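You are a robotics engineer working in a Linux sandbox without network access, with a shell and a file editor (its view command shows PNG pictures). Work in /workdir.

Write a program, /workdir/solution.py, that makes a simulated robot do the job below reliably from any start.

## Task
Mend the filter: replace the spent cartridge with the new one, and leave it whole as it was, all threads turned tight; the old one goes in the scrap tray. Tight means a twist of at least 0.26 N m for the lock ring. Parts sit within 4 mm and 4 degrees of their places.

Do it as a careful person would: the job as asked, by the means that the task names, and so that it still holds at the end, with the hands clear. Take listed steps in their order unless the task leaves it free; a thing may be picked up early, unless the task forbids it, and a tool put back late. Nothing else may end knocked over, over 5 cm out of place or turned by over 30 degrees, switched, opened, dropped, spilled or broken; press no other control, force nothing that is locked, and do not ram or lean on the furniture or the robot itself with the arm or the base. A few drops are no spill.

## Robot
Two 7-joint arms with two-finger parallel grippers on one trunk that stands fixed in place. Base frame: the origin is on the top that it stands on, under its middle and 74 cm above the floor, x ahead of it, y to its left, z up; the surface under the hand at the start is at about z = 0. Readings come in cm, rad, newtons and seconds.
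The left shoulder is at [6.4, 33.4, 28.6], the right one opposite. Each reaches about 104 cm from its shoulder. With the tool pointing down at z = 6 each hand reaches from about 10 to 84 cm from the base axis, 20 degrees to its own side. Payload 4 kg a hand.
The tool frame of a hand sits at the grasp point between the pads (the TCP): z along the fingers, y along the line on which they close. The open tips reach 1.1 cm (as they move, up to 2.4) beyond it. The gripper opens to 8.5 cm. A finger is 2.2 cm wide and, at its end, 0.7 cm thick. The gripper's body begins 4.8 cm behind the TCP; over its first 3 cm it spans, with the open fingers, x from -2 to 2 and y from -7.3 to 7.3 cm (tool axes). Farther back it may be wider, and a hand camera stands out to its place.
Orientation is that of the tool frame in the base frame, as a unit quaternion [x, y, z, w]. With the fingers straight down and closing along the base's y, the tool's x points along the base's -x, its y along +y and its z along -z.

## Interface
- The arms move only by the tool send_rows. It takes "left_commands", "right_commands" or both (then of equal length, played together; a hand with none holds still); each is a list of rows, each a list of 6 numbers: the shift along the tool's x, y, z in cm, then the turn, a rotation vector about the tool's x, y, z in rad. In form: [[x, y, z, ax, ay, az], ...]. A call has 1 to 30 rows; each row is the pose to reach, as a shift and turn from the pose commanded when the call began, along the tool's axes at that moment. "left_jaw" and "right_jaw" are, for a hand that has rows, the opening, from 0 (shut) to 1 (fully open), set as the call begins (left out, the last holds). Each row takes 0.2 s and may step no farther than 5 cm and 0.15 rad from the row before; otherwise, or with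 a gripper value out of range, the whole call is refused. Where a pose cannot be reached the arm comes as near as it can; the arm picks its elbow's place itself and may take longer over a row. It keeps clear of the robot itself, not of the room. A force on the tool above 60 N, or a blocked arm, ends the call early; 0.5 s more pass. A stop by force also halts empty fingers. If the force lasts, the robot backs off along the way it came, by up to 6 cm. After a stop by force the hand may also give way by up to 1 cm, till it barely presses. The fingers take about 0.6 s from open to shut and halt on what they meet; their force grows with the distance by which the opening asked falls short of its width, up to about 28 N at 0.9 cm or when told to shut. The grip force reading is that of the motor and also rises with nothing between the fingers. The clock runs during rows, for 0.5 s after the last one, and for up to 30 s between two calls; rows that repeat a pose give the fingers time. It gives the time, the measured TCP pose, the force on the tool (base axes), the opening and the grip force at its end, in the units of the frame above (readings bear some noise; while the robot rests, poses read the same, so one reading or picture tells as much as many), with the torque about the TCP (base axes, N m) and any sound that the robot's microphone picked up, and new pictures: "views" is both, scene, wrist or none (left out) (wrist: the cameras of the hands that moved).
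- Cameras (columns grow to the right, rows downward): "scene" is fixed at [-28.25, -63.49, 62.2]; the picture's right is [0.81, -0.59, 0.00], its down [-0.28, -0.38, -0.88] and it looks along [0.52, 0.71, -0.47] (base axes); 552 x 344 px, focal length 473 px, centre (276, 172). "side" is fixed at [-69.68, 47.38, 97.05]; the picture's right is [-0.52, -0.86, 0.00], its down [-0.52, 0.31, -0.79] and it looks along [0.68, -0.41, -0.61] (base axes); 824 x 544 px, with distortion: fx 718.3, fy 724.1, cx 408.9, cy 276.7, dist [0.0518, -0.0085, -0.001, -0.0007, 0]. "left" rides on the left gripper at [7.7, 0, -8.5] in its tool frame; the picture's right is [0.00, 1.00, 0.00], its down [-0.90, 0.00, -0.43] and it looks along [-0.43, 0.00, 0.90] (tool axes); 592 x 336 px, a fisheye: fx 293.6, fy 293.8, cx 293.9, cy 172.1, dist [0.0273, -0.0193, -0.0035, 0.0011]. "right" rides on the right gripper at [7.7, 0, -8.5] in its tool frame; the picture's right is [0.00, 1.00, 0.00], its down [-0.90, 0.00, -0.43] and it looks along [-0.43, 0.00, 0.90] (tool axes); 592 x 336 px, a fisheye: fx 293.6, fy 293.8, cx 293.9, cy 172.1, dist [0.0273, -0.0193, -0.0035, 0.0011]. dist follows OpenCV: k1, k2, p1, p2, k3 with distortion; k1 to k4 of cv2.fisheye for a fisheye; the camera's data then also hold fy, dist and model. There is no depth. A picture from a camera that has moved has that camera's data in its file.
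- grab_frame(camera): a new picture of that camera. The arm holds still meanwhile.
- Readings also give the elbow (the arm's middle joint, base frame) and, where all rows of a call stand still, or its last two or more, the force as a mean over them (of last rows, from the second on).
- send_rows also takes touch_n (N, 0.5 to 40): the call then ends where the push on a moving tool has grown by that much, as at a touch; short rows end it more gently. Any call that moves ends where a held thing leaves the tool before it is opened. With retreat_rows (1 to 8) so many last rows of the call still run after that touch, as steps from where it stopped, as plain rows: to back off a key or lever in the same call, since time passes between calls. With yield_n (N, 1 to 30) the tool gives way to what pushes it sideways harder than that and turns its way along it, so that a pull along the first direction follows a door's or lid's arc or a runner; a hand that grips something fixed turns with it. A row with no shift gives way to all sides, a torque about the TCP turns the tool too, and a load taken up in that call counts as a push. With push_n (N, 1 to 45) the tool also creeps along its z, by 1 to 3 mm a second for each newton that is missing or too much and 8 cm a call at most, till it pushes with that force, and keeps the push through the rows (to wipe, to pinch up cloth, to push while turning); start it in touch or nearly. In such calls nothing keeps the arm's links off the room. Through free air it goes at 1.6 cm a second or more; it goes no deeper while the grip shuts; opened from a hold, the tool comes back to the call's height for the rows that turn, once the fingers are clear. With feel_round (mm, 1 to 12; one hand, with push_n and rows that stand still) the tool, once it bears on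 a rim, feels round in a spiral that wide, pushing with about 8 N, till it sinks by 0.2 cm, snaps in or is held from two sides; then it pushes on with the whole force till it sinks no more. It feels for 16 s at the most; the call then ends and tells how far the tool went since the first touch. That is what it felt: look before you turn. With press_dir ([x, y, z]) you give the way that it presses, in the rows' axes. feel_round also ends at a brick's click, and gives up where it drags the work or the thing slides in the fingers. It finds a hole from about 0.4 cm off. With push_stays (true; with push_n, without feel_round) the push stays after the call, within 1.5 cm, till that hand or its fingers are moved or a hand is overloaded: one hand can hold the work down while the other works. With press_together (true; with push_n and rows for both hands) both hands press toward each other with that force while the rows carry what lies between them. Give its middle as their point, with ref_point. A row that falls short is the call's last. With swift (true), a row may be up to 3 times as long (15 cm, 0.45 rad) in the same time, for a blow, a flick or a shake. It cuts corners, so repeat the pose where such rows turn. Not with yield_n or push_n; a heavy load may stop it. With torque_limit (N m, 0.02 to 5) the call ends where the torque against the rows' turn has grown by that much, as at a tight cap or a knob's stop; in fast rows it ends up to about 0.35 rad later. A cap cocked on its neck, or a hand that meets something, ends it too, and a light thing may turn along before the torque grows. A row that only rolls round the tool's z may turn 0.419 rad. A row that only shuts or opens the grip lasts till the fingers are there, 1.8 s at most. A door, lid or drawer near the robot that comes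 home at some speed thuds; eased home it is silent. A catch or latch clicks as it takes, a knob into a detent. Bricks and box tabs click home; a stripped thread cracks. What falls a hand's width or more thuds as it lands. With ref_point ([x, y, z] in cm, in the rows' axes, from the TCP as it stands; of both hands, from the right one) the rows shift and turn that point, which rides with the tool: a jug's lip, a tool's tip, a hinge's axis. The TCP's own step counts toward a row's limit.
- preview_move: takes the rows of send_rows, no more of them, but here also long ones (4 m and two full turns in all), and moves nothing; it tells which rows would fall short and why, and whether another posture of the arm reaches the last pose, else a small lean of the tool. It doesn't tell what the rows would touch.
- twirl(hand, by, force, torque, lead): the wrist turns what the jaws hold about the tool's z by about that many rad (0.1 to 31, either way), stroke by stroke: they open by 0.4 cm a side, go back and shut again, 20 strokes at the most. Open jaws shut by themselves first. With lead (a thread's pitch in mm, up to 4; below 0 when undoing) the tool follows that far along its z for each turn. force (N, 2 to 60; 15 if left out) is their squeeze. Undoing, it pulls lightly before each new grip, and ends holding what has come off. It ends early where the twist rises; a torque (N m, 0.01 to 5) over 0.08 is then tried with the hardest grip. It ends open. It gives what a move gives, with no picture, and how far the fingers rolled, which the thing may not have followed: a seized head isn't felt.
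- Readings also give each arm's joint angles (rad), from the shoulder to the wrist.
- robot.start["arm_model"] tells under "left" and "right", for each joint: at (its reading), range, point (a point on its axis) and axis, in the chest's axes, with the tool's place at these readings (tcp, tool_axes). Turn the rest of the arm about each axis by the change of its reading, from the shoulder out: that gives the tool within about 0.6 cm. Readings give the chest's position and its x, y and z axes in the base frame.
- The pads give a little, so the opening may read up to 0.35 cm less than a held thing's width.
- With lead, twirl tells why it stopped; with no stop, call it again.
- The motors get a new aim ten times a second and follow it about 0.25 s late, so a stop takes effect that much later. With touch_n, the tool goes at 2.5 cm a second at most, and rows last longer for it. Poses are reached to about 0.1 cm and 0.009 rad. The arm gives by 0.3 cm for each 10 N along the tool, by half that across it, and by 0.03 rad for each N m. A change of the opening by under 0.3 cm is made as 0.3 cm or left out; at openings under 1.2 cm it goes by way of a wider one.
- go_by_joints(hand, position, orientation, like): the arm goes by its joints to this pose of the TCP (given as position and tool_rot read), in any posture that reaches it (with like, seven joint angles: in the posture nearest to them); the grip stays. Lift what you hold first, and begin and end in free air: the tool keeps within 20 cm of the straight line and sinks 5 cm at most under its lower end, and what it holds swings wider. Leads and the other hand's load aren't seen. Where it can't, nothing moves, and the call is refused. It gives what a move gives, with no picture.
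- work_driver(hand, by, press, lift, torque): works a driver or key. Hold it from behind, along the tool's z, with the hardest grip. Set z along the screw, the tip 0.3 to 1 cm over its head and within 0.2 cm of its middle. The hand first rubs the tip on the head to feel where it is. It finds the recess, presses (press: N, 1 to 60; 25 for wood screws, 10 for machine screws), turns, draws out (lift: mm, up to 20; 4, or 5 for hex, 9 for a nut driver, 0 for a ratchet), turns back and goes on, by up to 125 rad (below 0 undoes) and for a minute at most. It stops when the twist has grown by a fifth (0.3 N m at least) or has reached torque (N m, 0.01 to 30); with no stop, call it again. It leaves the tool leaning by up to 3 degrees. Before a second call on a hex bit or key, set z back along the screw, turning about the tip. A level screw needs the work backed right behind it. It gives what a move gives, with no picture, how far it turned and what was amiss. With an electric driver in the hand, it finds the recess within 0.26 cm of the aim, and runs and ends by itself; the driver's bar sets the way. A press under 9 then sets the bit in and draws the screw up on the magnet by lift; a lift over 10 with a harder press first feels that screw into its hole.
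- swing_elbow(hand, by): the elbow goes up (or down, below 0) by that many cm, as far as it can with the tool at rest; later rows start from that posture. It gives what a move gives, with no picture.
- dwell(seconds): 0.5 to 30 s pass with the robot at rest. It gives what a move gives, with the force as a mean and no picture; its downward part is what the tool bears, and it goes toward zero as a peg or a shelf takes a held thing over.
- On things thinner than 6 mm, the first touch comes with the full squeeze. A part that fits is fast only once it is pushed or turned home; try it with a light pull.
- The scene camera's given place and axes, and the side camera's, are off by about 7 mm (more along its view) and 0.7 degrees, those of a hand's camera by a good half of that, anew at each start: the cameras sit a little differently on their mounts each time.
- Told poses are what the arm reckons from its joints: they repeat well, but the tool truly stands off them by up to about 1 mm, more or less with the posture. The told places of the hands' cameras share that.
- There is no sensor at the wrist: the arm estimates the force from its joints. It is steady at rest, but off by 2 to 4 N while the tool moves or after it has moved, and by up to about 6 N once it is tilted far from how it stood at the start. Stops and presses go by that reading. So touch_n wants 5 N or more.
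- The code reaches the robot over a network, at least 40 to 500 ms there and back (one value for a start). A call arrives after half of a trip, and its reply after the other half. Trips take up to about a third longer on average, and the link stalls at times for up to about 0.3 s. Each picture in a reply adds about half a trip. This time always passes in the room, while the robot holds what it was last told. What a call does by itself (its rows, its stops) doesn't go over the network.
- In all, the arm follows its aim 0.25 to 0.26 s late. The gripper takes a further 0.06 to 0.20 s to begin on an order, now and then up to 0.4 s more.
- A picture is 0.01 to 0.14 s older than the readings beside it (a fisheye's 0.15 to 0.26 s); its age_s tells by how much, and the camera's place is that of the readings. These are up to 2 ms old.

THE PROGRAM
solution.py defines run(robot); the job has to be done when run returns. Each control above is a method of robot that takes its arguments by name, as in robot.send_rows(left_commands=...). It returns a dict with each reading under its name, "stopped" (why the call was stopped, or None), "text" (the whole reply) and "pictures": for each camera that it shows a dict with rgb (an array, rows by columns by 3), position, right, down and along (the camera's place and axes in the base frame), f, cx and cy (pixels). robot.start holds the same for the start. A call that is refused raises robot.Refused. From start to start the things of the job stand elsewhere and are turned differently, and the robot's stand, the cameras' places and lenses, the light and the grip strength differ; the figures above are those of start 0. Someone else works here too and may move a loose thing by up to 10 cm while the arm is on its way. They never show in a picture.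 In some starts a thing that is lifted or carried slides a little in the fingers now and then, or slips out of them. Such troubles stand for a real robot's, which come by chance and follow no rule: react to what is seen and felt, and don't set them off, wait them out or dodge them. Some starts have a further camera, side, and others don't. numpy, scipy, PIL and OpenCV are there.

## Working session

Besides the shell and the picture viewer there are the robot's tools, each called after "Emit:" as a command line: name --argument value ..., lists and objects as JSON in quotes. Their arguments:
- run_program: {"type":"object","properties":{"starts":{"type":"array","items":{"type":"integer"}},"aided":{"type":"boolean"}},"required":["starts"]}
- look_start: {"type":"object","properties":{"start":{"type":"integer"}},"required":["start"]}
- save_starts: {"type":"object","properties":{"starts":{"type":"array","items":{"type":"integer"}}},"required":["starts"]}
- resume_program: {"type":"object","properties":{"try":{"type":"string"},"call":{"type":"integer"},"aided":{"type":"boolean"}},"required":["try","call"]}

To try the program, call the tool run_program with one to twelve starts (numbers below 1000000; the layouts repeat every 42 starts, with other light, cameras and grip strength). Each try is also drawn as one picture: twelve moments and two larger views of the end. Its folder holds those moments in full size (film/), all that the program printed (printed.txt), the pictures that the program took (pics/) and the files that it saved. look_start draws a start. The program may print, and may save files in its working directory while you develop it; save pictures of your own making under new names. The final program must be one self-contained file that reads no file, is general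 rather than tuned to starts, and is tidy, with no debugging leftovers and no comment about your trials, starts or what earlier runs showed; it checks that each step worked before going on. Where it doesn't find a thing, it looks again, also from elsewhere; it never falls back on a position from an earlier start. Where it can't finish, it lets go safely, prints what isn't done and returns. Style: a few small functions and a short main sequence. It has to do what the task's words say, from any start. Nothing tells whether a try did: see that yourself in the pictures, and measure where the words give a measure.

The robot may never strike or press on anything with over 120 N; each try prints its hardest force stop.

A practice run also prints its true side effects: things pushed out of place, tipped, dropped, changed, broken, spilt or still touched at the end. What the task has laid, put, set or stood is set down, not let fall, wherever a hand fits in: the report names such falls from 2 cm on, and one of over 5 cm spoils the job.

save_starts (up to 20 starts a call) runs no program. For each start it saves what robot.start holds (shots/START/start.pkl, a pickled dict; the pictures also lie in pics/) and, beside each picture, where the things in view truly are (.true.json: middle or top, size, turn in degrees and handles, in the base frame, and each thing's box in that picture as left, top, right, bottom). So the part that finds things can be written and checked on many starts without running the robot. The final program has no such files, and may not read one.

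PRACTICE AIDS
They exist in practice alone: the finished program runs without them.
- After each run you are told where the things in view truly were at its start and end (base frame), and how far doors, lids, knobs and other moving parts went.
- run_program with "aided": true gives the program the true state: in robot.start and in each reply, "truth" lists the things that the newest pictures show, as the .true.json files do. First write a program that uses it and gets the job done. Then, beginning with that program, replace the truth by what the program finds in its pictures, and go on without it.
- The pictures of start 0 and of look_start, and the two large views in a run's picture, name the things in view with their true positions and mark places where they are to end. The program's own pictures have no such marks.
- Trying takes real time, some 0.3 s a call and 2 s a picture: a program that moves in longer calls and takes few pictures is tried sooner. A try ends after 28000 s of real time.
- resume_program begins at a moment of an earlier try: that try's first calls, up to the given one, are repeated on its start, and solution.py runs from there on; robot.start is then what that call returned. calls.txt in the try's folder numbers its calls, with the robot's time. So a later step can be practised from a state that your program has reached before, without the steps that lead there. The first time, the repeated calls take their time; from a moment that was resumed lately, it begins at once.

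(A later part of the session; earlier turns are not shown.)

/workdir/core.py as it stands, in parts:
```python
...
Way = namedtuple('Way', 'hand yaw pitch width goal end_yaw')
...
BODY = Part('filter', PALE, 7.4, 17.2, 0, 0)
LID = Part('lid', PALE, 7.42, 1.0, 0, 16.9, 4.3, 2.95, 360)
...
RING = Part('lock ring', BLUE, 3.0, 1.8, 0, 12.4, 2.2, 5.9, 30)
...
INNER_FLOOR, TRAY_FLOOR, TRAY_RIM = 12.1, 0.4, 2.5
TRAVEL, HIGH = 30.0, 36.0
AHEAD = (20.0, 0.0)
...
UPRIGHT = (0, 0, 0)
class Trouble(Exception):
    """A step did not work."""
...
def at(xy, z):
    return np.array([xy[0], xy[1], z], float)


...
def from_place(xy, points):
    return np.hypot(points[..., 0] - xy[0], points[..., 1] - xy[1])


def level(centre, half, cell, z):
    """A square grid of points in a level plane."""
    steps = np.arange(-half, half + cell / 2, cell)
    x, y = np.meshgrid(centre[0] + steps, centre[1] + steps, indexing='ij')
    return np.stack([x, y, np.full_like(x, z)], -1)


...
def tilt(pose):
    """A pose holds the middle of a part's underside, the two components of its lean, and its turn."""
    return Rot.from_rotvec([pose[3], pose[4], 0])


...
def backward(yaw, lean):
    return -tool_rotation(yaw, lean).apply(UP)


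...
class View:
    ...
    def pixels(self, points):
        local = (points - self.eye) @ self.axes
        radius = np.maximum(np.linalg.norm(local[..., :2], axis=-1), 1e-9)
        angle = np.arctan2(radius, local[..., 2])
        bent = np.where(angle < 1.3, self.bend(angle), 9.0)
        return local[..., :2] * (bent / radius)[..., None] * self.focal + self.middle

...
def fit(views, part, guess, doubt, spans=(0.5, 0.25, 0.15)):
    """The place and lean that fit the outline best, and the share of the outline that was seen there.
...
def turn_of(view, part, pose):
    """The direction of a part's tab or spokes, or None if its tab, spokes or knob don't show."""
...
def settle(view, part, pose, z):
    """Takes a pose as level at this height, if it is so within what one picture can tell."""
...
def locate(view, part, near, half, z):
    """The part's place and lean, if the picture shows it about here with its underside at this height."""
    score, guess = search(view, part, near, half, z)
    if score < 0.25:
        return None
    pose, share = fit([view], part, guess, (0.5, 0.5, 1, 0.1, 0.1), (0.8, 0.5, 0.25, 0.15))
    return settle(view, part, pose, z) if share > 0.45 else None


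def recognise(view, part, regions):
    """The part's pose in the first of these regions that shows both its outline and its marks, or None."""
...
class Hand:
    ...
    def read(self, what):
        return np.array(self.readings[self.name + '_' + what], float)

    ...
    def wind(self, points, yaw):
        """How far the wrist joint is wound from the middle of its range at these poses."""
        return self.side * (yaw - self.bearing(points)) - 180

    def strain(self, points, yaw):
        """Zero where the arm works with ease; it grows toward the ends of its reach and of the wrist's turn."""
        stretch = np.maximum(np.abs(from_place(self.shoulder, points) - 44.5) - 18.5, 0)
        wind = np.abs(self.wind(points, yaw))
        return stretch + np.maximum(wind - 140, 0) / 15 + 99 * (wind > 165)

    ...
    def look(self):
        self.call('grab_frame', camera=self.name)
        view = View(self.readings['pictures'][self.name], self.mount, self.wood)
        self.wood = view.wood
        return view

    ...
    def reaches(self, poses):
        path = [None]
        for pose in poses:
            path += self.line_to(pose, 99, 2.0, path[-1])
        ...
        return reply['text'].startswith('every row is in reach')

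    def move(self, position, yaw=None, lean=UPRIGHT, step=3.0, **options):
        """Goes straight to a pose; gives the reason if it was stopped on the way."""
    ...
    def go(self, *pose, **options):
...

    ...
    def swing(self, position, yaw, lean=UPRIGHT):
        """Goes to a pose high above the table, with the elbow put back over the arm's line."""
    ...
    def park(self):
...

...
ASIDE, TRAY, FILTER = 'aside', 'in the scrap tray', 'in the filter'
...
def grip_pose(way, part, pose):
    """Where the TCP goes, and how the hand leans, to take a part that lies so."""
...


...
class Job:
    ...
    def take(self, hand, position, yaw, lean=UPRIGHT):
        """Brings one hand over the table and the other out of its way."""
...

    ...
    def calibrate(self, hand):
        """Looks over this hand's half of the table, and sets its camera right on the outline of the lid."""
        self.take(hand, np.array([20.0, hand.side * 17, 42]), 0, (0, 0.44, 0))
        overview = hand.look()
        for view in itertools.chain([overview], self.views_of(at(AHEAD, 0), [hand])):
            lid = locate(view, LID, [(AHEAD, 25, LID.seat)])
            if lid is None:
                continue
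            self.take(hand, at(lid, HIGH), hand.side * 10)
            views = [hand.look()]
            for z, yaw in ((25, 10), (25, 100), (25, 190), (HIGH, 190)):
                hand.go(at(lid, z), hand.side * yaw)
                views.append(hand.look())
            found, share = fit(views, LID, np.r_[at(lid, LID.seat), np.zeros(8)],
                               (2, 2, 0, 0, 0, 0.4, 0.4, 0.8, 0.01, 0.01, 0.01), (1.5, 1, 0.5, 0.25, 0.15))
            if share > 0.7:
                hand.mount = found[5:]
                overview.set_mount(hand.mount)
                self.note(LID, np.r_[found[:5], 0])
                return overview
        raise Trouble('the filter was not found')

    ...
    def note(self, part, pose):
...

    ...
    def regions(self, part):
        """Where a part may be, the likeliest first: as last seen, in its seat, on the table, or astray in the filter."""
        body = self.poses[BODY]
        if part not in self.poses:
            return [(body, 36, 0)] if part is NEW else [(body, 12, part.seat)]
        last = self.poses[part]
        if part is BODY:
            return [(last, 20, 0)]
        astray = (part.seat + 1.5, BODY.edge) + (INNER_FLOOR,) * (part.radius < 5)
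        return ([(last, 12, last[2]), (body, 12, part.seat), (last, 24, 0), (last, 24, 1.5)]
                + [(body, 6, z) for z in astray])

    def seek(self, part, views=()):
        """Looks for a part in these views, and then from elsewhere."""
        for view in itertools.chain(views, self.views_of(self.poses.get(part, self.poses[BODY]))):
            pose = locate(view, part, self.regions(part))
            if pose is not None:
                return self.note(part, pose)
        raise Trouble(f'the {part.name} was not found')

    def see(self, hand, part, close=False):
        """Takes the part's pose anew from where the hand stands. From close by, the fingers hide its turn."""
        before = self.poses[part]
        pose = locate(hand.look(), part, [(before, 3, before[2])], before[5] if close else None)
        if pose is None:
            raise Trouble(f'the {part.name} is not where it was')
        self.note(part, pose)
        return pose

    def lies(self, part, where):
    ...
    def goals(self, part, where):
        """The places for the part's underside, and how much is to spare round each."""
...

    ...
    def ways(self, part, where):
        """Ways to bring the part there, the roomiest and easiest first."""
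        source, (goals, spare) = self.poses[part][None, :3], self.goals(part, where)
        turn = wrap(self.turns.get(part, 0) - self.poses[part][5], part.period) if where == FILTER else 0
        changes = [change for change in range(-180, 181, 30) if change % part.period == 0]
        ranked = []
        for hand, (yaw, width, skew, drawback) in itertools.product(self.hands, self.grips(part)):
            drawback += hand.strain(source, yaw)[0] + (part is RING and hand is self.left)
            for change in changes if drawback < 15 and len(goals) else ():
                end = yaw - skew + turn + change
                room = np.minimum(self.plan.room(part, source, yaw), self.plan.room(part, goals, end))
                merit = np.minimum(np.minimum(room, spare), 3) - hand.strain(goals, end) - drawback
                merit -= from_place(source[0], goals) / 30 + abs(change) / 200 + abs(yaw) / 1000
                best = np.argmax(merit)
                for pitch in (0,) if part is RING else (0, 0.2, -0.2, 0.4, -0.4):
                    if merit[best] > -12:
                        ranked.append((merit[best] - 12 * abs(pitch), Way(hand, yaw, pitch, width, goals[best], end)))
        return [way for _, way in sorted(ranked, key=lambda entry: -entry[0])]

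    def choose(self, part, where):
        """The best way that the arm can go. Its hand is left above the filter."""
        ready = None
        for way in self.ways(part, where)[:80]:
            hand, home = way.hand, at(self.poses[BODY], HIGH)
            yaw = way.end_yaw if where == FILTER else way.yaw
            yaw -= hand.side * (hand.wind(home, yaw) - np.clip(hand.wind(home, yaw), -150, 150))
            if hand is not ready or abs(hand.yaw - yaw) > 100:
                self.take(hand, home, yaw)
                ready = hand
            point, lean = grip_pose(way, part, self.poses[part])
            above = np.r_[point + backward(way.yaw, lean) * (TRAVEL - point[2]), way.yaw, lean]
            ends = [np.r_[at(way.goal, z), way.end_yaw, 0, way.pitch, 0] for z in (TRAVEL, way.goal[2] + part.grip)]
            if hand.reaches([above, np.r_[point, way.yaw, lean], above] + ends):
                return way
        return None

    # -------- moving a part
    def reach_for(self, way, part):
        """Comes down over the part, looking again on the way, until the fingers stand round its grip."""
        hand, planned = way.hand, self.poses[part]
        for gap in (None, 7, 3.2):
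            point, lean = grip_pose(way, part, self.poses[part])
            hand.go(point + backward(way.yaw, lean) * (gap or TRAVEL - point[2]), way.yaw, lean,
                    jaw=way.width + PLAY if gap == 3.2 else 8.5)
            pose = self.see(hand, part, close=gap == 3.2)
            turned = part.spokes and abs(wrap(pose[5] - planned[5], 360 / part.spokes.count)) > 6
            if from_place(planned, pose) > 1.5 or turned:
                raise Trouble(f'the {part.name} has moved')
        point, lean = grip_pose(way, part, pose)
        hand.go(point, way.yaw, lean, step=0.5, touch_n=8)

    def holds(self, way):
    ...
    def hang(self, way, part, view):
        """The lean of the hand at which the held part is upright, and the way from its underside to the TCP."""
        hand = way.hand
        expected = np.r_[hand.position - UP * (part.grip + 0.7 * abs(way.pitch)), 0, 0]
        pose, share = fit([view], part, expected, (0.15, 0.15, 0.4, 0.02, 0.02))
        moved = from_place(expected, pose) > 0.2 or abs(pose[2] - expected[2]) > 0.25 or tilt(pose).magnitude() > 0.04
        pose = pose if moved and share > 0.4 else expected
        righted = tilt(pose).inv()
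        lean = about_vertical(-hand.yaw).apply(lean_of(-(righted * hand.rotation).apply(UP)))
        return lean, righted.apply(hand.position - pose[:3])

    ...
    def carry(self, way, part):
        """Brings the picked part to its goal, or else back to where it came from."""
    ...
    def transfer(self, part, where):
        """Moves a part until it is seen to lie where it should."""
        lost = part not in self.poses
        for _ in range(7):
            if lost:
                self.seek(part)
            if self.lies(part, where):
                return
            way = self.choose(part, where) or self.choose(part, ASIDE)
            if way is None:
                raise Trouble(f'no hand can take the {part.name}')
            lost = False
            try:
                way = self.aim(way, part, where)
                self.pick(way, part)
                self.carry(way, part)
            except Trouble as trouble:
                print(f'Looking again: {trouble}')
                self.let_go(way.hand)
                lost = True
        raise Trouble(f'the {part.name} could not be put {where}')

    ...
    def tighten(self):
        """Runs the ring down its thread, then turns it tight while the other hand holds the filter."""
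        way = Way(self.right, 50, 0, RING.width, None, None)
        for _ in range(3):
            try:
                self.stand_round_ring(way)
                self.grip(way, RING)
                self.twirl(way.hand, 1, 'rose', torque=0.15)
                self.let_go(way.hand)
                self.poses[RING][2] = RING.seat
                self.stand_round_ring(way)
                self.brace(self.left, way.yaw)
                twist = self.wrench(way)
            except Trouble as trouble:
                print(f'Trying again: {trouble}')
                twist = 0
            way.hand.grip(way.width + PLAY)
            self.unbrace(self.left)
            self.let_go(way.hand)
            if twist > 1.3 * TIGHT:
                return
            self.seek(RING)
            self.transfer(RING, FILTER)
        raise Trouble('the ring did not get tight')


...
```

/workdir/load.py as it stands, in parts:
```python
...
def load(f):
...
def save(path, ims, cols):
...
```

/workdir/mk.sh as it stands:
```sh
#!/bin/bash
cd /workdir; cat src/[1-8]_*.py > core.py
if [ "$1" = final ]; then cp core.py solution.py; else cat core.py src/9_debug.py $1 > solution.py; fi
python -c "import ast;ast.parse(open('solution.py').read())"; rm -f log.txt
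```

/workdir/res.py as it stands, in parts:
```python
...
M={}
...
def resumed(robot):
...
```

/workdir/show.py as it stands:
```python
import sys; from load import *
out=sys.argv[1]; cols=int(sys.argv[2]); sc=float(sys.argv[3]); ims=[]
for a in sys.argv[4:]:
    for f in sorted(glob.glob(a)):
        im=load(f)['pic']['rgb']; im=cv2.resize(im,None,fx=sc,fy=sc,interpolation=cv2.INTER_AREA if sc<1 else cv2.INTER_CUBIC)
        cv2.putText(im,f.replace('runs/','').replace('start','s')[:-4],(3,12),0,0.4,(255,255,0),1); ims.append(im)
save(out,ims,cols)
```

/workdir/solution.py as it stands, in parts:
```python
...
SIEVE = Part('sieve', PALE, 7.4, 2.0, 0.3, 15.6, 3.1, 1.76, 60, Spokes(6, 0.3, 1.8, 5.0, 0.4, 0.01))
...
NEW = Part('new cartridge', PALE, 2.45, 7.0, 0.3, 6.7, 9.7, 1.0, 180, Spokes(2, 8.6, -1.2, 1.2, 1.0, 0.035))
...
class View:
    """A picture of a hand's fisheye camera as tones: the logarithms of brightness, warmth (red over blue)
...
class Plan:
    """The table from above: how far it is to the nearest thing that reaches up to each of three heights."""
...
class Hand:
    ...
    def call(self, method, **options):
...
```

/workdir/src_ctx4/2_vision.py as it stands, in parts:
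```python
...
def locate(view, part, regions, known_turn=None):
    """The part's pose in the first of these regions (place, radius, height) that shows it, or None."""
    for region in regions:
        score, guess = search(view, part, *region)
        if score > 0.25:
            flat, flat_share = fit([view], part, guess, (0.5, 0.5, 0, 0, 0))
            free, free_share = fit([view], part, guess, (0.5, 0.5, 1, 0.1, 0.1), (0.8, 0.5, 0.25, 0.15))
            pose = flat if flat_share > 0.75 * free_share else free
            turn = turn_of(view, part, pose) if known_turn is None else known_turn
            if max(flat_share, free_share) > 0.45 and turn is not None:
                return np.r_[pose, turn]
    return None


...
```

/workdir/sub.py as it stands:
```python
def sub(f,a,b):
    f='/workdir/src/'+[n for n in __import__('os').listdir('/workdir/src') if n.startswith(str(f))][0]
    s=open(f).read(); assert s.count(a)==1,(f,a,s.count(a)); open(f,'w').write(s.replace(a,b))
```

```bash
cd /workdir; cat > e1.py <<'EOF'
from sub import sub
sub(2,'''    pose, share = fit([view], part, guess, (0.5, 0.5, 1, 0.1, 0.1), (0.8, 0.5, 0.25, 0.15))
    return settle(view, part, pose, z) if share > 0.45 else None
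''','''    flat, flat_share = fit([view], part, guess, (0.5, 0.5, 0, 0, 0))
    free, free_share = fit([view], part, guess, (0.5, 0.5, 1, 0.1, 0.1), (0.8, 0.5, 0.25, 0.15))
    if max(flat_share, free_share) < 0.45:
        return None
    return flat if flat_share > 0.75 * free_share else settle(view, part, free, z)
''')
sub(5,"lid = locate(view, LID, [(AHEAD, 25, LID.seat)])","lid = recognise(view, LID, [(AHEAD, 25, LID.seat)])")
sub(5,"pose = locate(view, part, self.regions(part))","pose = recognise(view, part, self.regions(part))")
sub(5,'''        before = self.poses[part]
        pose = locate(hand.look(), part, [(before, 3, before[2])], before[5] if close else None)
        if pose is None:
            raise Trouble(f'the {part.name} is not where it was')
        self.note(part, pose)
        return pose
''','''        view, before = hand.look(), self.poses[part]
        pose = locate(view, part, before, 3, before[2])
        if pose is None:
            raise Trouble(f'the {part.name} is not where it was')
        turn = None if close else turn_of(view, part, pose)
        self.note(part, np.r_[pose, before[5] if turn is None else turn])
        return self.poses[part]
''')
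sub(5,'''        astray = (part.seat + 1.5, BODY.edge) + (INNER_FLOOR,) * (part.radius < 5)
        return ([(last, 12, last[2]), (body, 12, part.seat), (last, 24, 0), (last, 24, 1.5)]
                + [(body, 6, z) for z in astray])
''','''        heights = (part.seat, part.seat + 1.5, BODY.edge) + (INNER_FLOOR,) * (part.radius < 5)
        in_filter = [(body, 6, z) for z in heights if from_place(body, last) < BODY.radius + part.radius + 3]
        return [(last, 12, last[2])] + in_filter + [(last, 24, 0), (last, 24, 1.5)]
''')
sub(5,'''        """Where a part may be, the likeliest first: as last seen, in its seat, on the table, or astray in the filter."""''',
'''        """Where a part may be (place, radius, height), the likeliest first."""''')
sub(5,'''        hand.go(point, way.yaw, lean, step=0.5, touch_n=8)
''','''        stop = hand.move(point, way.yaw, lean, step=0.5, touch_n=8)
        if np.linalg.norm(hand.position - point) > 0.6:
            raise Trouble(stop)
''')
sub(5,'''        moved = from_place(expected, pose) > 0.2 or abs(pose[2] - expected[2]) > 0.25 or tilt(pose).magnitude() > 0.04
        pose = pose if moved and share > 0.4 else expected
''','''        moved = from_place(expected, pose) > 0.35 or tilt(pose).magnitude() > 0.4 / part.radius
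        pose = pose if moved and share > 0.4 else expected
''')
sub(5,'''            for change in changes if drawback < 15 and len(goals) else ():
                end = yaw - skew + turn + change
                room = np.minimum(self.plan.room(part, source, yaw), self.plan.room(part, goals, end))
                merit = np.minimum(np.minimum(room, spare), 3) - hand.strain(goals, end) - drawback
                merit -= from_place(source[0], goals) / 30 + abs(change) / 200 + abs(yaw) / 1000
                best = np.argmax(merit)
                for pitch in (0,) if part is RING else (0, 0.2, -0.2, 0.4, -0.4):
                    if merit[best] > -12:
                        ranked.append((merit[best] - 12 * abs(pitch), Way(hand, yaw, pitch, width, goals[best], end)))
''','''            if drawback > 15 or not len(goals):
                continue
            ends = yaw - skew + turn + changes
            room = [np.minimum(self.plan.room(part, goals, end), spare) for end in ends]
            merit = np.minimum(room, min(self.plan.room(part, source, yaw)[0], 3)) - drawback - abs(yaw) / 1000
            merit -= hand.strain(goals, ends[:, None]) + from_place(source[0], goals) / 30 + abs(changes)[:, None] / 200
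            end, goal = np.unravel_index(np.argmax(merit), merit.shape)
            for pitch in (0,) if part is RING else (0, 0.2, -0.2, 0.4, -0.4):
                if merit.max() > -12:
                    ranked.append((merit.max() - 12 * abs(pitch), Way(hand, yaw, pitch, width, goals[goal], ends[end])))
''')
sub(5,"changes = [change for change in range(-180, 181, 30) if change % part.period == 0]","changes = np.array([change for change in range(-180, 181, 30) if change % part.period == 0])")
sub(5,'''        ready = None
        for way in self.ways(part, where)[:80]:
            hand, home = way.hand, at(self.poses[BODY], HIGH)
            yaw = way.end_yaw if where == FILTER else way.yaw
            yaw -= hand.side * (hand.wind(home, yaw) - np.clip(hand.wind(home, yaw), -150, 150))
            if hand is not ready or abs(hand.yaw - yaw) > 100:
                self.take(hand, home, yaw)
                ready = hand
            point, lean = grip_pose(way, part, self.poses[part])
            above = np.r_[point + backward(way.yaw, lean) * (TRAVEL - point[2]), way.yaw, lean]
            ends = [np.r_[at(way.goal, z), way.end_yaw, 0, way.pitch, 0] for z in (TRAVEL, way.goal[2] + part.grip)]
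            if hand.reaches([above, np.r_[point, way.yaw, lean], above] + ends):
                return way
        return None
''','''        for rank, way in enumerate(self.ways(part, where)):
            hand, home = way.hand, at(self.poses[BODY], HIGH)
            yaw = way.end_yaw if where == FILTER else way.yaw
            yaw -= hand.side * (hand.wind(home, yaw) - np.clip(hand.wind(home, yaw), -150, 150))
            point, lean = grip_pose(way, part, self.poses[part])
            above = np.r_[point + backward(way.yaw, lean) * (TRAVEL - point[2]), way.yaw, lean]
            path = [np.r_[home, yaw, UPRIGHT], above, np.r_[point, way.yaw, lean], above]
            path += [np.r_[at(way.goal, z), way.end_yaw, 0, way.pitch, 0] for z in (TRAVEL, way.goal[2] + part.grip)]
            if rank == 0 or hand.reaches(path):
                self.take(hand, home, yaw)
                if hand.reaches(path):
                    return way
                hand.park()
        return None
''')
sub(5,'''        lost = part not in self.poses
        for _ in range(7):
            if lost:
                self.seek(part)
            if self.lies(part, where):
                return
            way = self.choose(part, where) or self.choose(part, ASIDE)
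''','''        lost = part not in self.poses
        for _ in range(7):
            if lost:
                self.seek(part)
            way = self.choose(part, where) or self.choose(part, ASIDE)
''')
sub(5,'''                self.carry(way, part)
            except''','''                self.carry(way, part)
                if self.lies(part, where):
                    return
            except''')
sub(5,'''            self.seek(RING)
            self.transfer(RING, FILTER)
''','''            self.seek(RING)
            if not self.lies(RING, FILTER):
                self.transfer(RING, FILTER)
''')
EOF
python e1.py; ./mk.sh; grep -n "" runs/030_start7/calls.txt | sed -n '104,122p' | cut -c1-150 | tr '\n' ';'
```

```text
104:104 244.9 s send_rows;105:105 245.0 s grab_frame;106:106 246.9 s send_rows;107:107 247.0 s grab_frame;108:108 248.8 s send_rows;109:109 248.9 s grab_frame;110:110 251.6 s send_rows;111:111 253.2 s send_rows;112:112 258.0 s send_rows;113:113 259.4 s send_rows;114:114 261.6 s send_rows;115:115 261.7 s grab_frame;116:116 264.2 s send_rows;117:117 266.7 s send_rows;118:118 268.3 s send_rows;119:119 269.9 s send_rows;120:120 271.5 s send_rows;121:121 271.6 s grab_frame;122:122 274.3 s send_rows;
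```

```bash
cd /workdir; cat > e1.py <<'EOF'
from sub import sub
sub(5,'''        moved = from_place(expected, pose) > 0.35 or tilt(pose).magnitude() > 0.4 / part.radius
        pose = pose if moved and share > 0.4 else expected
''','''        pose = settle(view, part, pose, expected[2])
        if share < 0.4 or np.linalg.norm(pose - expected) < 0.35:
            pose = expected
''')
EOF
python e1.py; python res.py 030_start7 0 > x.py; cat >> x.py <<'EOF'
def run(robot):
    job = resumed(robot)
    job.poses[BODY] = np.r_[16.5, 3, 0, 0, 0, 0]; job.turns = {NEW: 91, SIEVE: 31, LID: 0}
    job.poses[LID] = np.r_[16.1, -15.1, 0, 0, 0, 0]; job.poses[SIEVE] = np.r_[34, 23, 0, 0, 0, 30]; job.poses[RING] = np.r_[1, 16, 0, 0, 0, 0]
    job.poses[NEW] = np.r_[4.3, -23.2, 0, 0, 0, 94]; job.tray = np.r_[16.5, 19.5, .4]
    job.plan = Plan([View(p, h.mount, h.wood) for p, h in zip(pickle.loads(OV), job.hands)], job.hands, job.poses)
    job.right.call('dwell', seconds=.5)
    W = job.ways(NEW, FILTER); print(len(W))
    job.right.park(); job.left.park()
    for rank, way in enumerate(W):
        hand, home = way.hand, at(job.poses[BODY], HIGH); part = NEW
        yaw = way.end_yaw
        yaw -= hand.side * (hand.wind(home, yaw) - np.clip(hand.wind(home, yaw), -150, 150))
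        point, lean = grip_pose(way, part, job.poses[part])
        above = np.r_[point + backward(way.yaw, lean) * (TRAVEL - point[2]), way.yaw, lean]
        path = [np.r_[home, yaw, UPRIGHT], above, np.r_[point, way.yaw, lean], above]
        path += [np.r_[at(way.goal, z), way.end_yaw, 0, way.pitch, 0] for z in (TRAVEL, way.goal[2] + part.grip)]
        if hand.reaches(path): print(rank, hand.name, way[1:4], way.end_yaw)
    w = job.choose(NEW, FILTER)
    print(w)
EOF
python - <<'EOF'
from load import *
P=[load(f)['pic'] for f in ('runs/030_start7/v001_right_calibrate_x.pkl','runs/030_start7/v007_left_calibrate_x.pkl')]
open('x.py','a').write('import zlib,base64\nOV=zlib.decompress(base64.b64decode(%r))\n'%__import__('base64').b64encode(__import__('zlib').compress(pickle.dumps(P))))
EOF
./mk.sh x.py; ls -la solution.py
```

```text
-rw-r--r-- 1 agent agent 1203322 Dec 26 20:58 solution.py
```

Emit:
resume_program --try "030_start7" --call 121 --aided true

```text
start 7: the program ran to its end; ended at 303 s after 83 calls; force stops 0; side effects: none; picture: runs/031_start7/film.png
truly, at the start (base frame, cm): new cartridge middle [4.4, -23.2, 4.3], turned -86.0 degrees; grit sieve middle [16.5, 3.0, 16.6], turned -90.0 degrees; filter lid middle [16.5, 3.0, 18.9], turned -90.0 degrees; scrap top [16.5, 19.5, 0.4], turned -90.0 degrees; leaflet middle [41.8, -9.8, 13.3], turned -100.0 degrees; water filter middle [15.0, 3.0, 8.6], turned -90.0 degrees; scrap tray middle [16.5, 19.5, 1.3], turned -90.0 degrees
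truly, at the end (base frame, cm): new cartridge middle [4.4, -23.2, 4.3], turned -86.0 degrees; grit sieve middle [33.9, 23.0, 1.0], turned -90.0 degrees; filter lid middle [16.1, -15.1, 2.0], turned -90.0 degrees; lock ring middle [0.9, 16.0, 0.9], turned 89.0 degrees; spent cartridge middle [16.5, 19.4, 4.7], turned -119.0 degrees; scrap top [16.5, 19.5, 0.4], turned -90.0 degrees; water filter middle [15.0, 3.0, 8.6], turned -90.0 degrees; juice bottle middle [31.5, -46.5, 6.4], turned -90.0 degrees; scrap tray middle [16.5, 19.5, 1.3], turned -90.0 degrees; leaflet middle [41.8, -9.8, 13.3], turned -100.0 degrees; juice bottle middle [31.5, -55.0, 6.4], turned -90.0 degrees; juice bottle middle [23.5, -46.5, 6.4], turned -90.0 degrees; juice bottle middle [23.5, -55.0, 6.4], turned -90.0 degrees; juice bottle middle [15.5, -46.5, 6.4], turned -90.0 degrees; juice bottle middle [15.5, -55.0, 6.4], turned -90.0 degrees
50
25 left (np.float64(-71.0), -0.2, 1.0) 91.0
45 left (np.float64(-71.0), -0.4, 1.0) 91.0
Way(hand=<<run_path>.Hand object at 0x7f17ecaba0d0>, yaw=np.float64(-71.0), pitch=-0.2, width=1.0, goal=array([16.5,  3. ,  6.7]), end_yaw=np.float64(91.0))
```

```bash
cd /workdir; ./mk.sh
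```

```text
(no output)
```

Emit:
run_program --starts '[3,7,14,21,35,1,4,6]' --aided true

```text
start 3: the program ran to its end; ended at 585 s after 266 calls; force stops 0; side effects: none; picture: runs/032_start3/film.png
truly, at the start (base frame, cm): new cartridge middle [17.2, -18.8, 4.3], turned -69.0 degrees; grit sieve middle [21.5, 3.0, 16.6], turned -90.0 degrees; filter lid middle [21.5, 3.0, 18.9], turned -90.0 degrees; scrap top [21.5, 19.5, 0.4], turned -90.0 degrees; leaflet middle [47.1, -11.8, 13.3], turned -73.0 degrees; water filter middle [20.0, 3.0, 8.6], turned -90.0 degrees; scrap tray middle [21.5, 19.5, 1.3], turned -90.0 degrees; strainer basket middle [30.0, 44.5, 3.7], turned -90.0 degrees
truly, at the end (base frame, cm): new cartridge middle [21.6, 3.0, 11.0], turned -90.0 degrees; grit sieve middle [21.6, 3.0, 16.6], turned -89.0 degrees; filter lid middle [21.6, 2.9, 18.9], turned -90.0 degrees; spent cartridge middle [21.3, 19.4, 4.7], turned -90.0 degrees; scrap top [21.5, 19.5, 0.4], turned -90.0 degrees; juice bottle middle [36.5, -46.5, 6.4], turned -90.0 degrees; juice bottle middle [28.5, -46.5, 6.4], turned -90.0 degrees; juice bottle middle [36.5, -55.0, 6.4], turned -90.0 degrees; juice bottle middle [28.5, -55.0, 6.4], turned -90.0 degrees; juice bottle middle [20.5, -46.5, 6.4], turned -90.0 degrees; pusher middle [33.0, 56.0, 4.5], turned -90.0 degrees; strainer basket middle [30.0, 44.5, 3.7], turned -90.0 degrees; leaflet middle [52.9, 57.0, 13.3], turned -90.0 degrees; juice bottle middle [20.5, -55.0, 6.4], turned -90.0 degrees
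The filter is mended.

start 7: the program ran to its end; ended at 594 s after 291 calls; force stops 0; side effects: none; picture: runs/032_start7/film.png
truly, at the start (base frame, cm): new cartridge middle [4.4, -23.2, 4.3], turned -86.0 degrees; grit sieve middle [16.5, 3.0, 16.6], turned -90.0 degrees; filter lid middle [16.5, 3.0, 18.9], turned -90.0 degrees; scrap top [16.5, 19.5, 0.4], turned -90.0 degrees; leaflet middle [41.8, -9.8, 13.3], turned -100.0 degrees; water filter middle [15.0, 3.0, 8.6], turned -90.0 degrees; scrap tray middle [16.5, 19.5, 1.3], turned -90.0 degrees
truly, at the end (base frame, cm): new cartridge middle [16.5, 3.1, 11.0], turned 90.0 degrees; grit sieve middle [16.5, 3.0, 16.6], turned -90.0 degrees; filter lid middle [16.5, 2.9, 18.9], turned -94.0 degrees; spent cartridge middle [16.6, 19.4, 4.7], turned 150.0 degrees; scrap top [16.5, 19.5, 0.4], turned -90.0 degrees; juice bottle middle [31.5, -46.5, 6.4], turned -90.0 degrees; juice bottle middle [31.5, -55.0, 6.4], turned -90.0 degrees; leaflet middle [47.8, 57.0, 13.3], turned -90.0 degrees; juice bottle middle [23.5, -46.5, 6.4], turned -90.0 degrees; juice bottle middle [23.5, -55.0, 6.4], turned -90.0 degrees; pusher middle [28.0, 56.0, 4.5], turned -90.0 degrees; strainer basket middle [25.0, 44.5, 3.7], turned -90.0 degrees; juice bottle middle [15.5, -46.5, 6.4], turned -90.0 degrees; juice bottle middle [15.5, -55.0, 6.4], turned -90.0 degrees
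The filter is mended.

start 14: the program ran to its end; ended at 705 s after 285 calls; force stops 0; side effects: none; picture: runs/032_start14/film.png
truly, at the start (base frame, cm): new cartridge middle [21.5, -13.7, 4.3], turned 106.0 degrees; grit sieve middle [16.5, 3.0, 16.6], turned -90.0 degrees; filter lid middle [16.5, 3.0, 18.9], turned -90.0 degrees; spent cartridge middle [16.5, 3.0, 11.0], turned -90.0 degrees; scrap top [16.5, 19.5, 0.4], turned -90.0 degrees; leaflet middle [40.7, -4.8, 13.3], turned -79.0 degrees; water filter middle [15.0, 3.0, 8.6], turned -90.0 degrees; scrap tray middle [16.5, 19.5, 1.3], turned -90.0 degrees; strainer basket middle [25.0, 44.5, 3.7], turned -90.0 degrees
truly, at the end (base frame, cm): new cartridge middle [16.6, 3.0, 11.0], turned 90.0 degrees; grit sieve middle [16.5, 3.0, 16.6], turned -86.0 degrees; filter lid middle [16.5, 2.9, 18.9], turned -90.0 degrees; spent cartridge middle [16.2, 19.6, 4.7], turned 151.0 degrees; scrap top [16.5, 19.5, 0.4], turned -90.0 degrees; juice bottle middle [31.5, -46.5, 6.4], turned -90.0 degrees; leaflet middle [47.8, 57.0, 13.3], turned -90.0 degrees; juice bottle middle [31.5, -55.0, 6.4], turned -90.0 degrees; juice bottle middle [23.5, -46.5, 6.4], turned -90.0 degrees; juice bottle middle [23.5, -55.0, 6.4], turned -90.0 degrees; pusher middle [28.0, 56.0, 4.5], turned -90.0 degrees; strainer basket middle [25.0, 44.5, 3.7], turned -90.0 degrees; juice bottle middle [15.5, -46.5, 6.4], turned -90.0 degrees; juice bottle middle [15.5, -55.0, 6.4], turned -90.0 degrees
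Looking again: the new cartridge is not where it was
The filter is mended.

start 21: the program ran to its end; ended at 667 s after 279 calls; force stops 0; side effects: none; picture: runs/032_start21/film.png
truly, at the start (base frame, cm): new cartridge middle [8.1, -9.7, 4.3], turned 45.0 degrees; grit sieve middle [16.5, 3.0, 16.6], turned -90.0 degrees; filter lid middle [16.5, 3.0, 18.9], turned -90.0 degrees; scrap top [16.5, 19.5, 0.4], turned -90.0 degrees; leaflet middle [46.2, -11.4, 13.3], turned -94.0 degrees; water filter middle [15.0, 3.0, 8.6], turned -90.0 degrees; leaflet middle [47.9, 57.0, 13.3], turned -90.0 degrees; strainer basket middle [25.0, 44.5, 3.7], turned -90.0 degrees; pusher middle [28.0, 56.0, 4.5], turned -90.0 degrees
truly, at the end (base frame, cm): new cartridge middle [16.6, 3.0, 11.0], turned 90.0 degrees; grit sieve middle [16.5, 3.0, 16.6], turned -90.0 degrees; filter lid middle [16.6, 3.1, 18.9], turned -85.0 degrees; spent cartridge middle [16.2, 19.7, 4.7], turned 150.0 degrees; scrap top [16.5, 19.5, 0.4], turned -90.0 degrees; juice bottle middle [31.5, -46.5, 6.4], turned -90.0 degrees; leaflet middle [47.9, 57.0, 13.3], turned -90.0 degrees; juice bottle middle [31.5, -55.0, 6.4], turned -90.0 degrees; juice bottle middle [23.5, -46.5, 6.4], turned -90.0 degrees; juice bottle middle [23.5, -55.0, 6.4], turned -90.0 degrees; pusher middle [28.0, 56.0, 4.5], turned -90.0 degrees; strainer basket middle [25.0, 44.5, 3.7], turned -90.0 degrees; juice bottle middle [15.5, -46.5, 6.4], turned -90.0 degrees; juice bottle middle [15.5, -55.0, 6.4], turned -90.0 degrees
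Looking again: stopped in row 8 (left hand): the held thing left the tool; the commanded pose is now the measured one
The filter is mended.

start 35: the program ran to its end; ended at 680 s after 267 calls; force stops 0; side effects: none; picture: runs/032_start35/film.png
truly, at the start (base frame, cm): new cartridge middle [0.6, -16.2, 4.3], turned -44.0 degrees; grit sieve middle [16.5, 3.0, 16.6], turned -90.0 degrees; filter lid middle [16.5, 3.0, 18.9], turned -90.0 degrees; spent cartridge middle [16.5, 3.0, 11.0], turned -90.0 degrees; scrap top [16.5, 19.5, 0.4], turned -90.0 degrees; leaflet middle [43.3, -0.2, 13.3], turned -88.0 degrees; water filter middle [15.0, 3.0, 8.6], turned -90.0 degrees
truly, at the end (base frame, cm): new cartridge middle [16.5, 3.1, 11.0], turned 89.0 degrees; grit sieve middle [16.5, 3.0, 16.6], turned -90.0 degrees; filter lid middle [16.5, 3.0, 18.9], turned -94.0 degrees; spent cartridge middle [16.5, 19.4, 4.7], turned -120.0 degrees; scrap top [16.5, 19.5, 0.4], turned -90.0 degrees; juice bottle middle [31.5, -46.5, 6.4], turned -90.0 degrees; leaflet middle [47.9, 57.0, 13.3], turned -90.0 degrees; juice bottle middle [31.5, -55.0, 6.4], turned -90.0 degrees; juice bottle middle [23.5, -46.5, 6.4], turned -90.0 degrees; juice bottle middle [23.5, -55.0, 6.4], turned -90.0 degrees; pusher middle [28.0, 56.0, 4.5], turned -90.0 degrees; strainer basket middle [25.0, 44.5, 3.7], turned -90.0 degrees; juice bottle middle [15.5, -46.5, 6.4], turned -90.0 degrees; juice bottle middle [15.5, -55.0, 6.4], turned -90.0 degrees
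The filter is mended.

start 1: the program ran to its end; ended at 549 s after 261 calls; force stops 0; side effects: none; picture: runs/032_start1/film.png
truly, at the start (base frame, cm): new cartridge middle [5.4, -11.5, 4.3], turned -36.0 degrees; grit sieve middle [16.5, 3.0, 16.6], turned -90.0 degrees; filter lid middle [16.5, 3.0, 18.9], turned -90.0 degrees; scrap top [16.5, 19.5, 0.4], turned -90.0 degrees; leaflet middle [39.4, -12.1, 13.3], turned -83.0 degrees; water filter middle [15.0, 3.0, 8.6], turned -90.0 degrees; scrap tray middle [16.5, 19.5, 1.3], turned -90.0 degrees; strainer basket middle [25.0, 44.5, 3.7], turned -90.0 degrees
truly, at the end (base frame, cm): new cartridge middle [16.6, 3.0, 11.0], turned -90.0 degrees; grit sieve middle [16.5, 2.9, 16.6], turned -89.0 degrees; filter lid middle [16.5, 2.9, 18.9], turned -90.0 degrees; spent cartridge middle [16.5, 19.3, 4.7], turned -119.0 degrees; scrap top [16.5, 19.5, 0.4], turned -90.0 degrees; juice bottle middle [31.5, -46.5, 6.4], turned -90.0 degrees; leaflet middle [47.9, 57.0, 13.3], turned -90.0 degrees; juice bottle middle [31.5, -55.0, 6.4], turned -90.0 degrees; juice bottle middle [23.5, -46.5, 6.4], turned -90.0 degrees; juice bottle middle [23.5, -55.0, 6.4], turned -90.0 degrees; pusher middle [28.0, 56.0, 4.5], turned -90.0 degrees; strainer basket middle [25.0, 44.5, 3.7], turned -90.0 degrees; juice bottle middle [15.5, -46.5, 6.4], turned -90.0 degrees; juice bottle middle [15.5, -55.0, 6.4], turned -90.0 degrees
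The filter is mended.

start 4: the program ran to its end; ended at 616 s after 274 calls; force stops 0; side effects: none; picture: runs/032_start4/film.png
truly, at the start (base frame, cm): new cartridge middle [9.4, -13.5, 4.3], turned 35.0 degrees; grit sieve middle [16.5, 3.0, 16.6], turned -90.0 degrees; filter lid middle [16.5, 3.0, 18.9], turned -90.0 degrees; scrap top [16.5, 19.5, 0.4], turned -90.0 degrees; leaflet middle [45.2, -4.1, 13.3], turned -96.0 degrees; water filter middle [15.0, 3.0, 8.6], turned -90.0 degrees; scrap tray middle [16.5, 19.5, 1.3], turned -90.0 degrees; strainer basket middle [25.0, 44.5, 3.7], turned -90.0 degrees
truly, at the end (base frame, cm): new cartridge middle [16.4, 3.0, 11.0], turned 89.0 degrees; grit sieve middle [16.4, 2.9, 16.6], turned -91.0 degrees; filter lid middle [16.4, 3.0, 18.9], turned -90.0 degrees; spent cartridge middle [16.5, 19.5, 4.7], turned -120.0 degrees; scrap top [16.5, 19.5, 0.4], turned -90.0 degrees; juice bottle middle [31.5, -46.5, 6.4], turned -90.0 degrees; juice bottle middle [31.5, -55.0, 6.4], turned -90.0 degrees; leaflet middle [47.9, 57.0, 13.3], turned -90.0 degrees; juice bottle middle [23.5, -46.5, 6.4], turned -90.0 degrees; juice bottle middle [23.5, -55.0, 6.4], turned -90.0 degrees; pusher middle [28.0, 56.0, 4.5], turned -90.0 degrees; strainer basket middle [25.0, 44.5, 3.7], turned -90.0 degrees; juice bottle middle [15.5, -46.5, 6.4], turned -90.0 degrees; juice bottle middle [15.5, -55.0, 6.4], turned -90.0 degrees
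The filter is mended.

start 6: the program ran to its end; ended at 582 s after 261 calls; force stops 0; side effects: none; picture: runs/032_start6/film.png
truly, at the start (base frame, cm): new cartridge middle [14.5, -14.8, 4.3], turned 150.0 degrees; grit sieve middle [16.5, 3.0, 16.6], turned -90.0 degrees; filter lid middle [16.5, 3.0, 18.9], turned -90.0 degrees; scrap top [16.5, 19.5, 0.4], turned -90.0 degrees; leaflet middle [36.9, 5.0, 13.3], turned -85.0 degrees; water filter middle [15.0, 3.0, 8.6], turned -90.0 degrees; strainer basket middle [25.0, 44.5, 3.7], turned -90.0 degrees; scrap tray middle [16.5, 19.5, 1.3], turned -90.0 degrees; leaflet middle [47.9, 57.0, 13.3], turned -90.0 degrees
truly, at the end (base frame, cm): new cartridge middle [16.3, 3.3, 11.0], turned 87.0 degrees; grit sieve middle [16.4, 3.1, 16.6], turned -89.0 degrees; filter lid middle [16.4, 3.1, 18.9], turned -91.0 degrees; spent cartridge middle [16.2, 19.7, 4.7], turned 151.0 degrees; scrap top [16.5, 19.5, 0.4], turned -90.0 degrees; juice bottle middle [31.5, -46.5, 6.4], turned -90.0 degrees; leaflet middle [47.9, 57.0, 13.3], turned -90.0 degrees; juice bottle middle [31.5, -55.0, 6.4], turned -90.0 degrees; juice bottle middle [23.5, -46.5, 6.4], turned -90.0 degrees; juice bottle middle [23.5, -55.0, 6.4], turned -90.0 degrees; pusher middle [28.0, 56.0, 4.5], turned -90.0 degrees; strainer basket middle [25.0, 44.5, 3.7], turned -90.0 degrees; juice bottle middle [15.5, -46.5, 6.4], turned -90.0 degrees; juice bottle middle [15.5, -55.0, 6.4], turned -90.0 degrees
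The filter is mended.
```

```bash
cd /workdir; python sm.py 032
```

```text
== 032_start1  539.4
    467.5 TWISTS [0.21 0.42 0.71 0.67 0.7 ]
   lid:l15@19,-15 r3.4 | sie:r-15@34,19 r3.9 | loc:r15@3,15 r2.3 | spe:r-89 r1.2 | new:l145 r-0.3 | loc:r15 r2.4 | sie:r-15 r4.0 | lid:l15 r3.5
   ring/body [(0, -90), (-5, -90), (-14, -90)]
== 032_start14  692.9
    604.7 TWISTS [-0.01 0.37 0.45 0.47 0.5 0.45 0.27 0.47 0.82 0.09 0.84]
    681.9 hang lid fit [-0.03 -0.14 -0.63] [0.1 0.3] share 0.86 used [0.01 0.15 0.63] true [-0.02 -0.08 -0.6 ] 0
   lid:l45@34,27 r4.3 | sie:l-15@9,-14 r2.5 | loc:r-45@0,16 r2.5 | spe:r-89 r2.2 | new:l106 r3.7 | new:l108 r-1.4 | loc:r-45 r2.6 | sie:l15 r3.0 | lid:l45 r4.2
   ring/body [(0, -90), (-7, -90), (-18, -90)]
== 032_start21  655.3
    340.7 stop send_rows left [ 8.2 -9.66 12.69] w 0.0 stopped in row 8 (left hand): the held thing left the tool; the commanded pose is now the 
    570.3 TWISTS [0.35 0.53 0.86 0.68]
   lid:l15@22,-14 r3.2 | sie:r-15@34,19 r4.2 | loc:r15@-1,16 r2.5 | spe:r-90 r1.4 | new:l45 r-1.7 | new:l44 r-1.4 | loc:r45 r2.5 | sie:r-15 r4.3 | lid:l-15 r3.6
   ring/body [(0, -90), (-6, -90), (-13, -90)]
== 032_start3  574.6
    494.1 TWISTS [0.05 0.37 0.57 0.84 0.79]
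   lid:r-15@39,19 r4.4 | sie:l15@30,-24 r3.8 | loc:r-135@7,14 r2.9 | spe:r-90 r3.0 | new:l111 r2.5 | loc:r-135 r2.9 | sie:l15 r3.9 | lid:r-15 r4.5
   ring/body [(0, -90), (-6, -90), (-15, -90)]
== 032_start35  668.7
    578.3 TWISTS [0.15 0.34 0.54 0.42 0.28 0.24 0.49 0.73 0.83]
   lid:l-15@22,-14 r4.3 | sie:r15@0,16 r2.1 | loc:l45@32,29 r3.0 | spe:r-90 r1.4 | new:l-43 r2.3 | loc:l45 r3.0 | sie:r-45 r2.4 | lid:l-15 r4.0
   ring/body [(0, -90), (-3, -90), (-15, -90)]
== 032_start4  605.4
    522.1 TWISTS [ 0.43 0.62 0.57 0.46 0.37 0.14 0.02 -0.09 0.66 0.4 0.59 0.65]
   lid:r-15@24,-14 r3.1 | sie:l45@34,27 r4.8 | loc:r-45@0,16 r2.5 | spe:r-90 r1.1 | new:l34 r2.2 | loc:r-45 r2.4 | sie:l45 r4.8 | lid:r-15 r3.6
   ring/body [(0, -90), (-11, -90), (-17, -90)]
== 032_start6  572.8
    489.8 TWISTS [0.4 0.56 0.08 0.81 0.91]
   lid:l-15@24,-25 r2.7 | sie:l45@-2,-16 r1.8 | loc:r-45@41,-27 r3.0 | spe:r-89 r1.1 | new:l152 r3.6 | loc:r-45 r3.0 | sie:l195 r2.6 | lid:l75 r3.2
   ring/body [(0, -90), (-14, -90), (-26, -93), (-25, -93)]
== 032_start7  584.2
    331.7 hang new fit [-0.06 -0.27 -0.03] [1. 0.2] share 0.70 used [0.04 0.42 0.14] true [ 0.03 -0.26 -0.06] 1
    509.7 TWISTS [0.63 0.86 0.94 1.19]
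   lid:l-15@16,-15 r3.6 | sie:r-15@34,23 r5.5 | loc:r-45@1,16 r2.5 | spe:r-90 r2.1 | new:l-73p-0.2 r-5.4 n29 | loc:r-45 r2.5 | sie:r-15 r5.4 | lid:l-15 r3.7
   ring/body [(0, -90), (-18, -90), (-24, -90)]
```

```bash
cd /workdir; python - <<'EOF'
from load import *
d=load('runs/030_start7/v047_right_viewsof_x.pkl'); print(d['T']['new cartridge']); print(d['T']['spent cartridge'])
from core import *
ims=[]
for f in ('v041_left','v044_left','v047_right','v050_left'):
    d=load(glob.glob(f'runs/030_start7/{f}*')[0]); v=View(d['pic'],d['mount'],d['wood'])
    g=level(d['T']['new cartridge']['centre'],7,0.04,2.2)
    ims.append(cv2.remap(d['pic']['rgb'],v.pixels(g).astype(np.float32),None,cv2.INTER_CUBIC)); print(v.eye)
save('v/a.png',ims,4)
EOF
python show.py v/b.png 2 1.2 'runs/032_start1/v*setdown_spe*' 'runs/032_start1/v*setdown_new*'; ls start0/pics; cat runs/032_start1/calls.txt | wc -l
```

```text
{'name': 'new cartridge', 'centre': [9.9, -25.5, 2.2], 'size': [4.9, 4.9, 8.6], 'yaw': -120.0, 'tilt': 85, 'foot_top_z': [-1.6, 6.0]}
{'name': 'spent cartridge', 'centre': [16.5, 19.4, 4.7], 'size': [4.9, 4.9, 8.6], 'yaw': -119.0, 'tilt': 0, 'foot_top_z': [0.4, 9.0]}
[ -4.29861553 -20.53683102  44.37892701]
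[ 2.99892222 -1.73572729 44.33932854]
[ 9.27848443  8.09359762 44.8261933 ]
[  2.43623349 -21.43157353  44.3195664 ]
000_left.json
000_left.png
000_right.json
000_right.png
000_scene.json
000_scene.png
000_side.json
000_side.png
261
```

View /workdir/v/a.png

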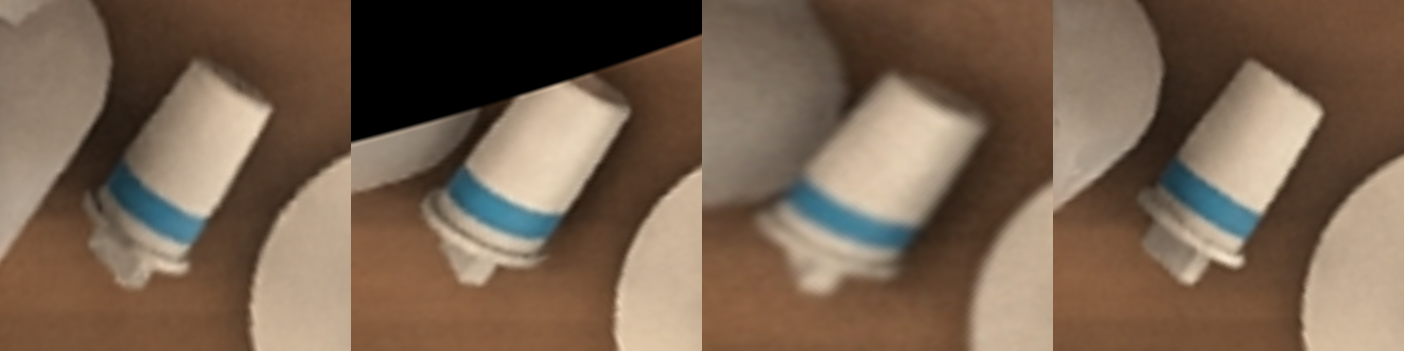

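View /workdir/v/b.png

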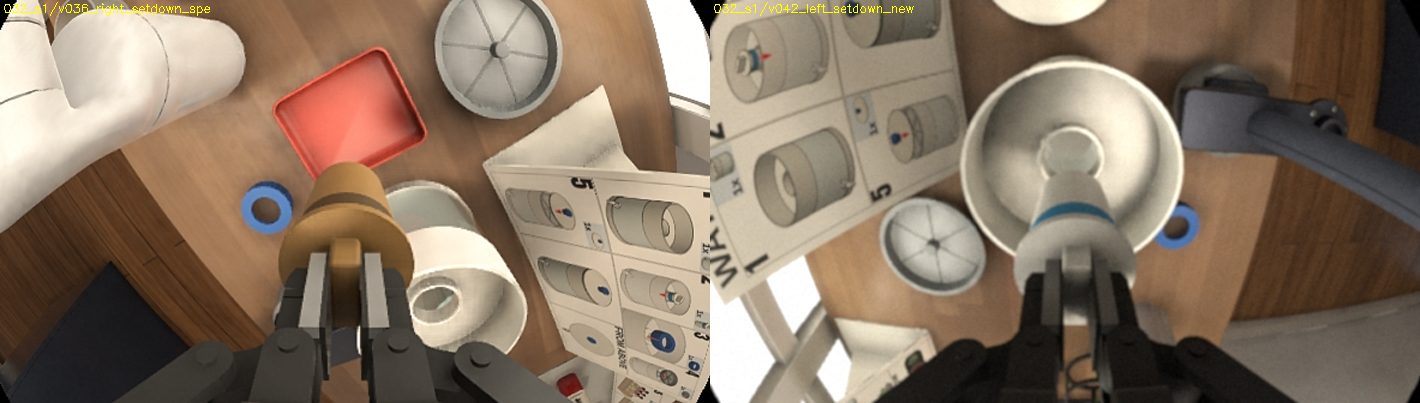

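```bash
cd /workdir; python res.py 032_start1 0 > x.py; cat >> x.py <<'EOF'
def run(robot):
    job = resumed(robot)
    for holder, taker in (job.hands, job.hands[::-1]):
        s = holder.side
        for P, back in (((20, -12, 33), 95), ((22, -8, 34), 80), ((22, -15, 36), 100), ((22, 0, 36), 70)):
            P = np.array([P[0], s * P[1], P[2]], float); yaw = s * back
            try:
                job.take(holder, np.array([18., 0, HIGH]), yaw)
                ok = holder.reaches([np.r_[P, yaw, 0, np.pi / 2, 0]])
                if not ok: print(holder.name, P, back, 'no'); continue
                holder.go(P, yaw, (0, np.pi / 2, 0), jaw=3.8)
                print(holder.name, P, back, holder.read('joint angles'), holder.read('elbow'), holder.yaw, holder.lean)
                taker.swing(at(P, P[2] + 20), -s * 100)
                res = []
                for y in range(-120, 271, 30):
                    y = -s * y
                    res.append(''.join('+' if taker.reaches([np.r_[at(P, P[2] + 20), y, 0, 0, 0], np.r_[at(P, P[2] + dz), y, 0, 0, 0]]) else '-' for dz in (7.2,)))
                print('  ', ' '.join(res))
                taker.park()
                holder.go(np.array([18., 0, HIGH]), yaw)
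            except Trouble as t:
                print('T', holder.name, P, t)
                taker.park()
                holder.go(np.array([18., 0, HIGH]), yaw)
EOF
./mk.sh x.py
```

```text
(no output)
```

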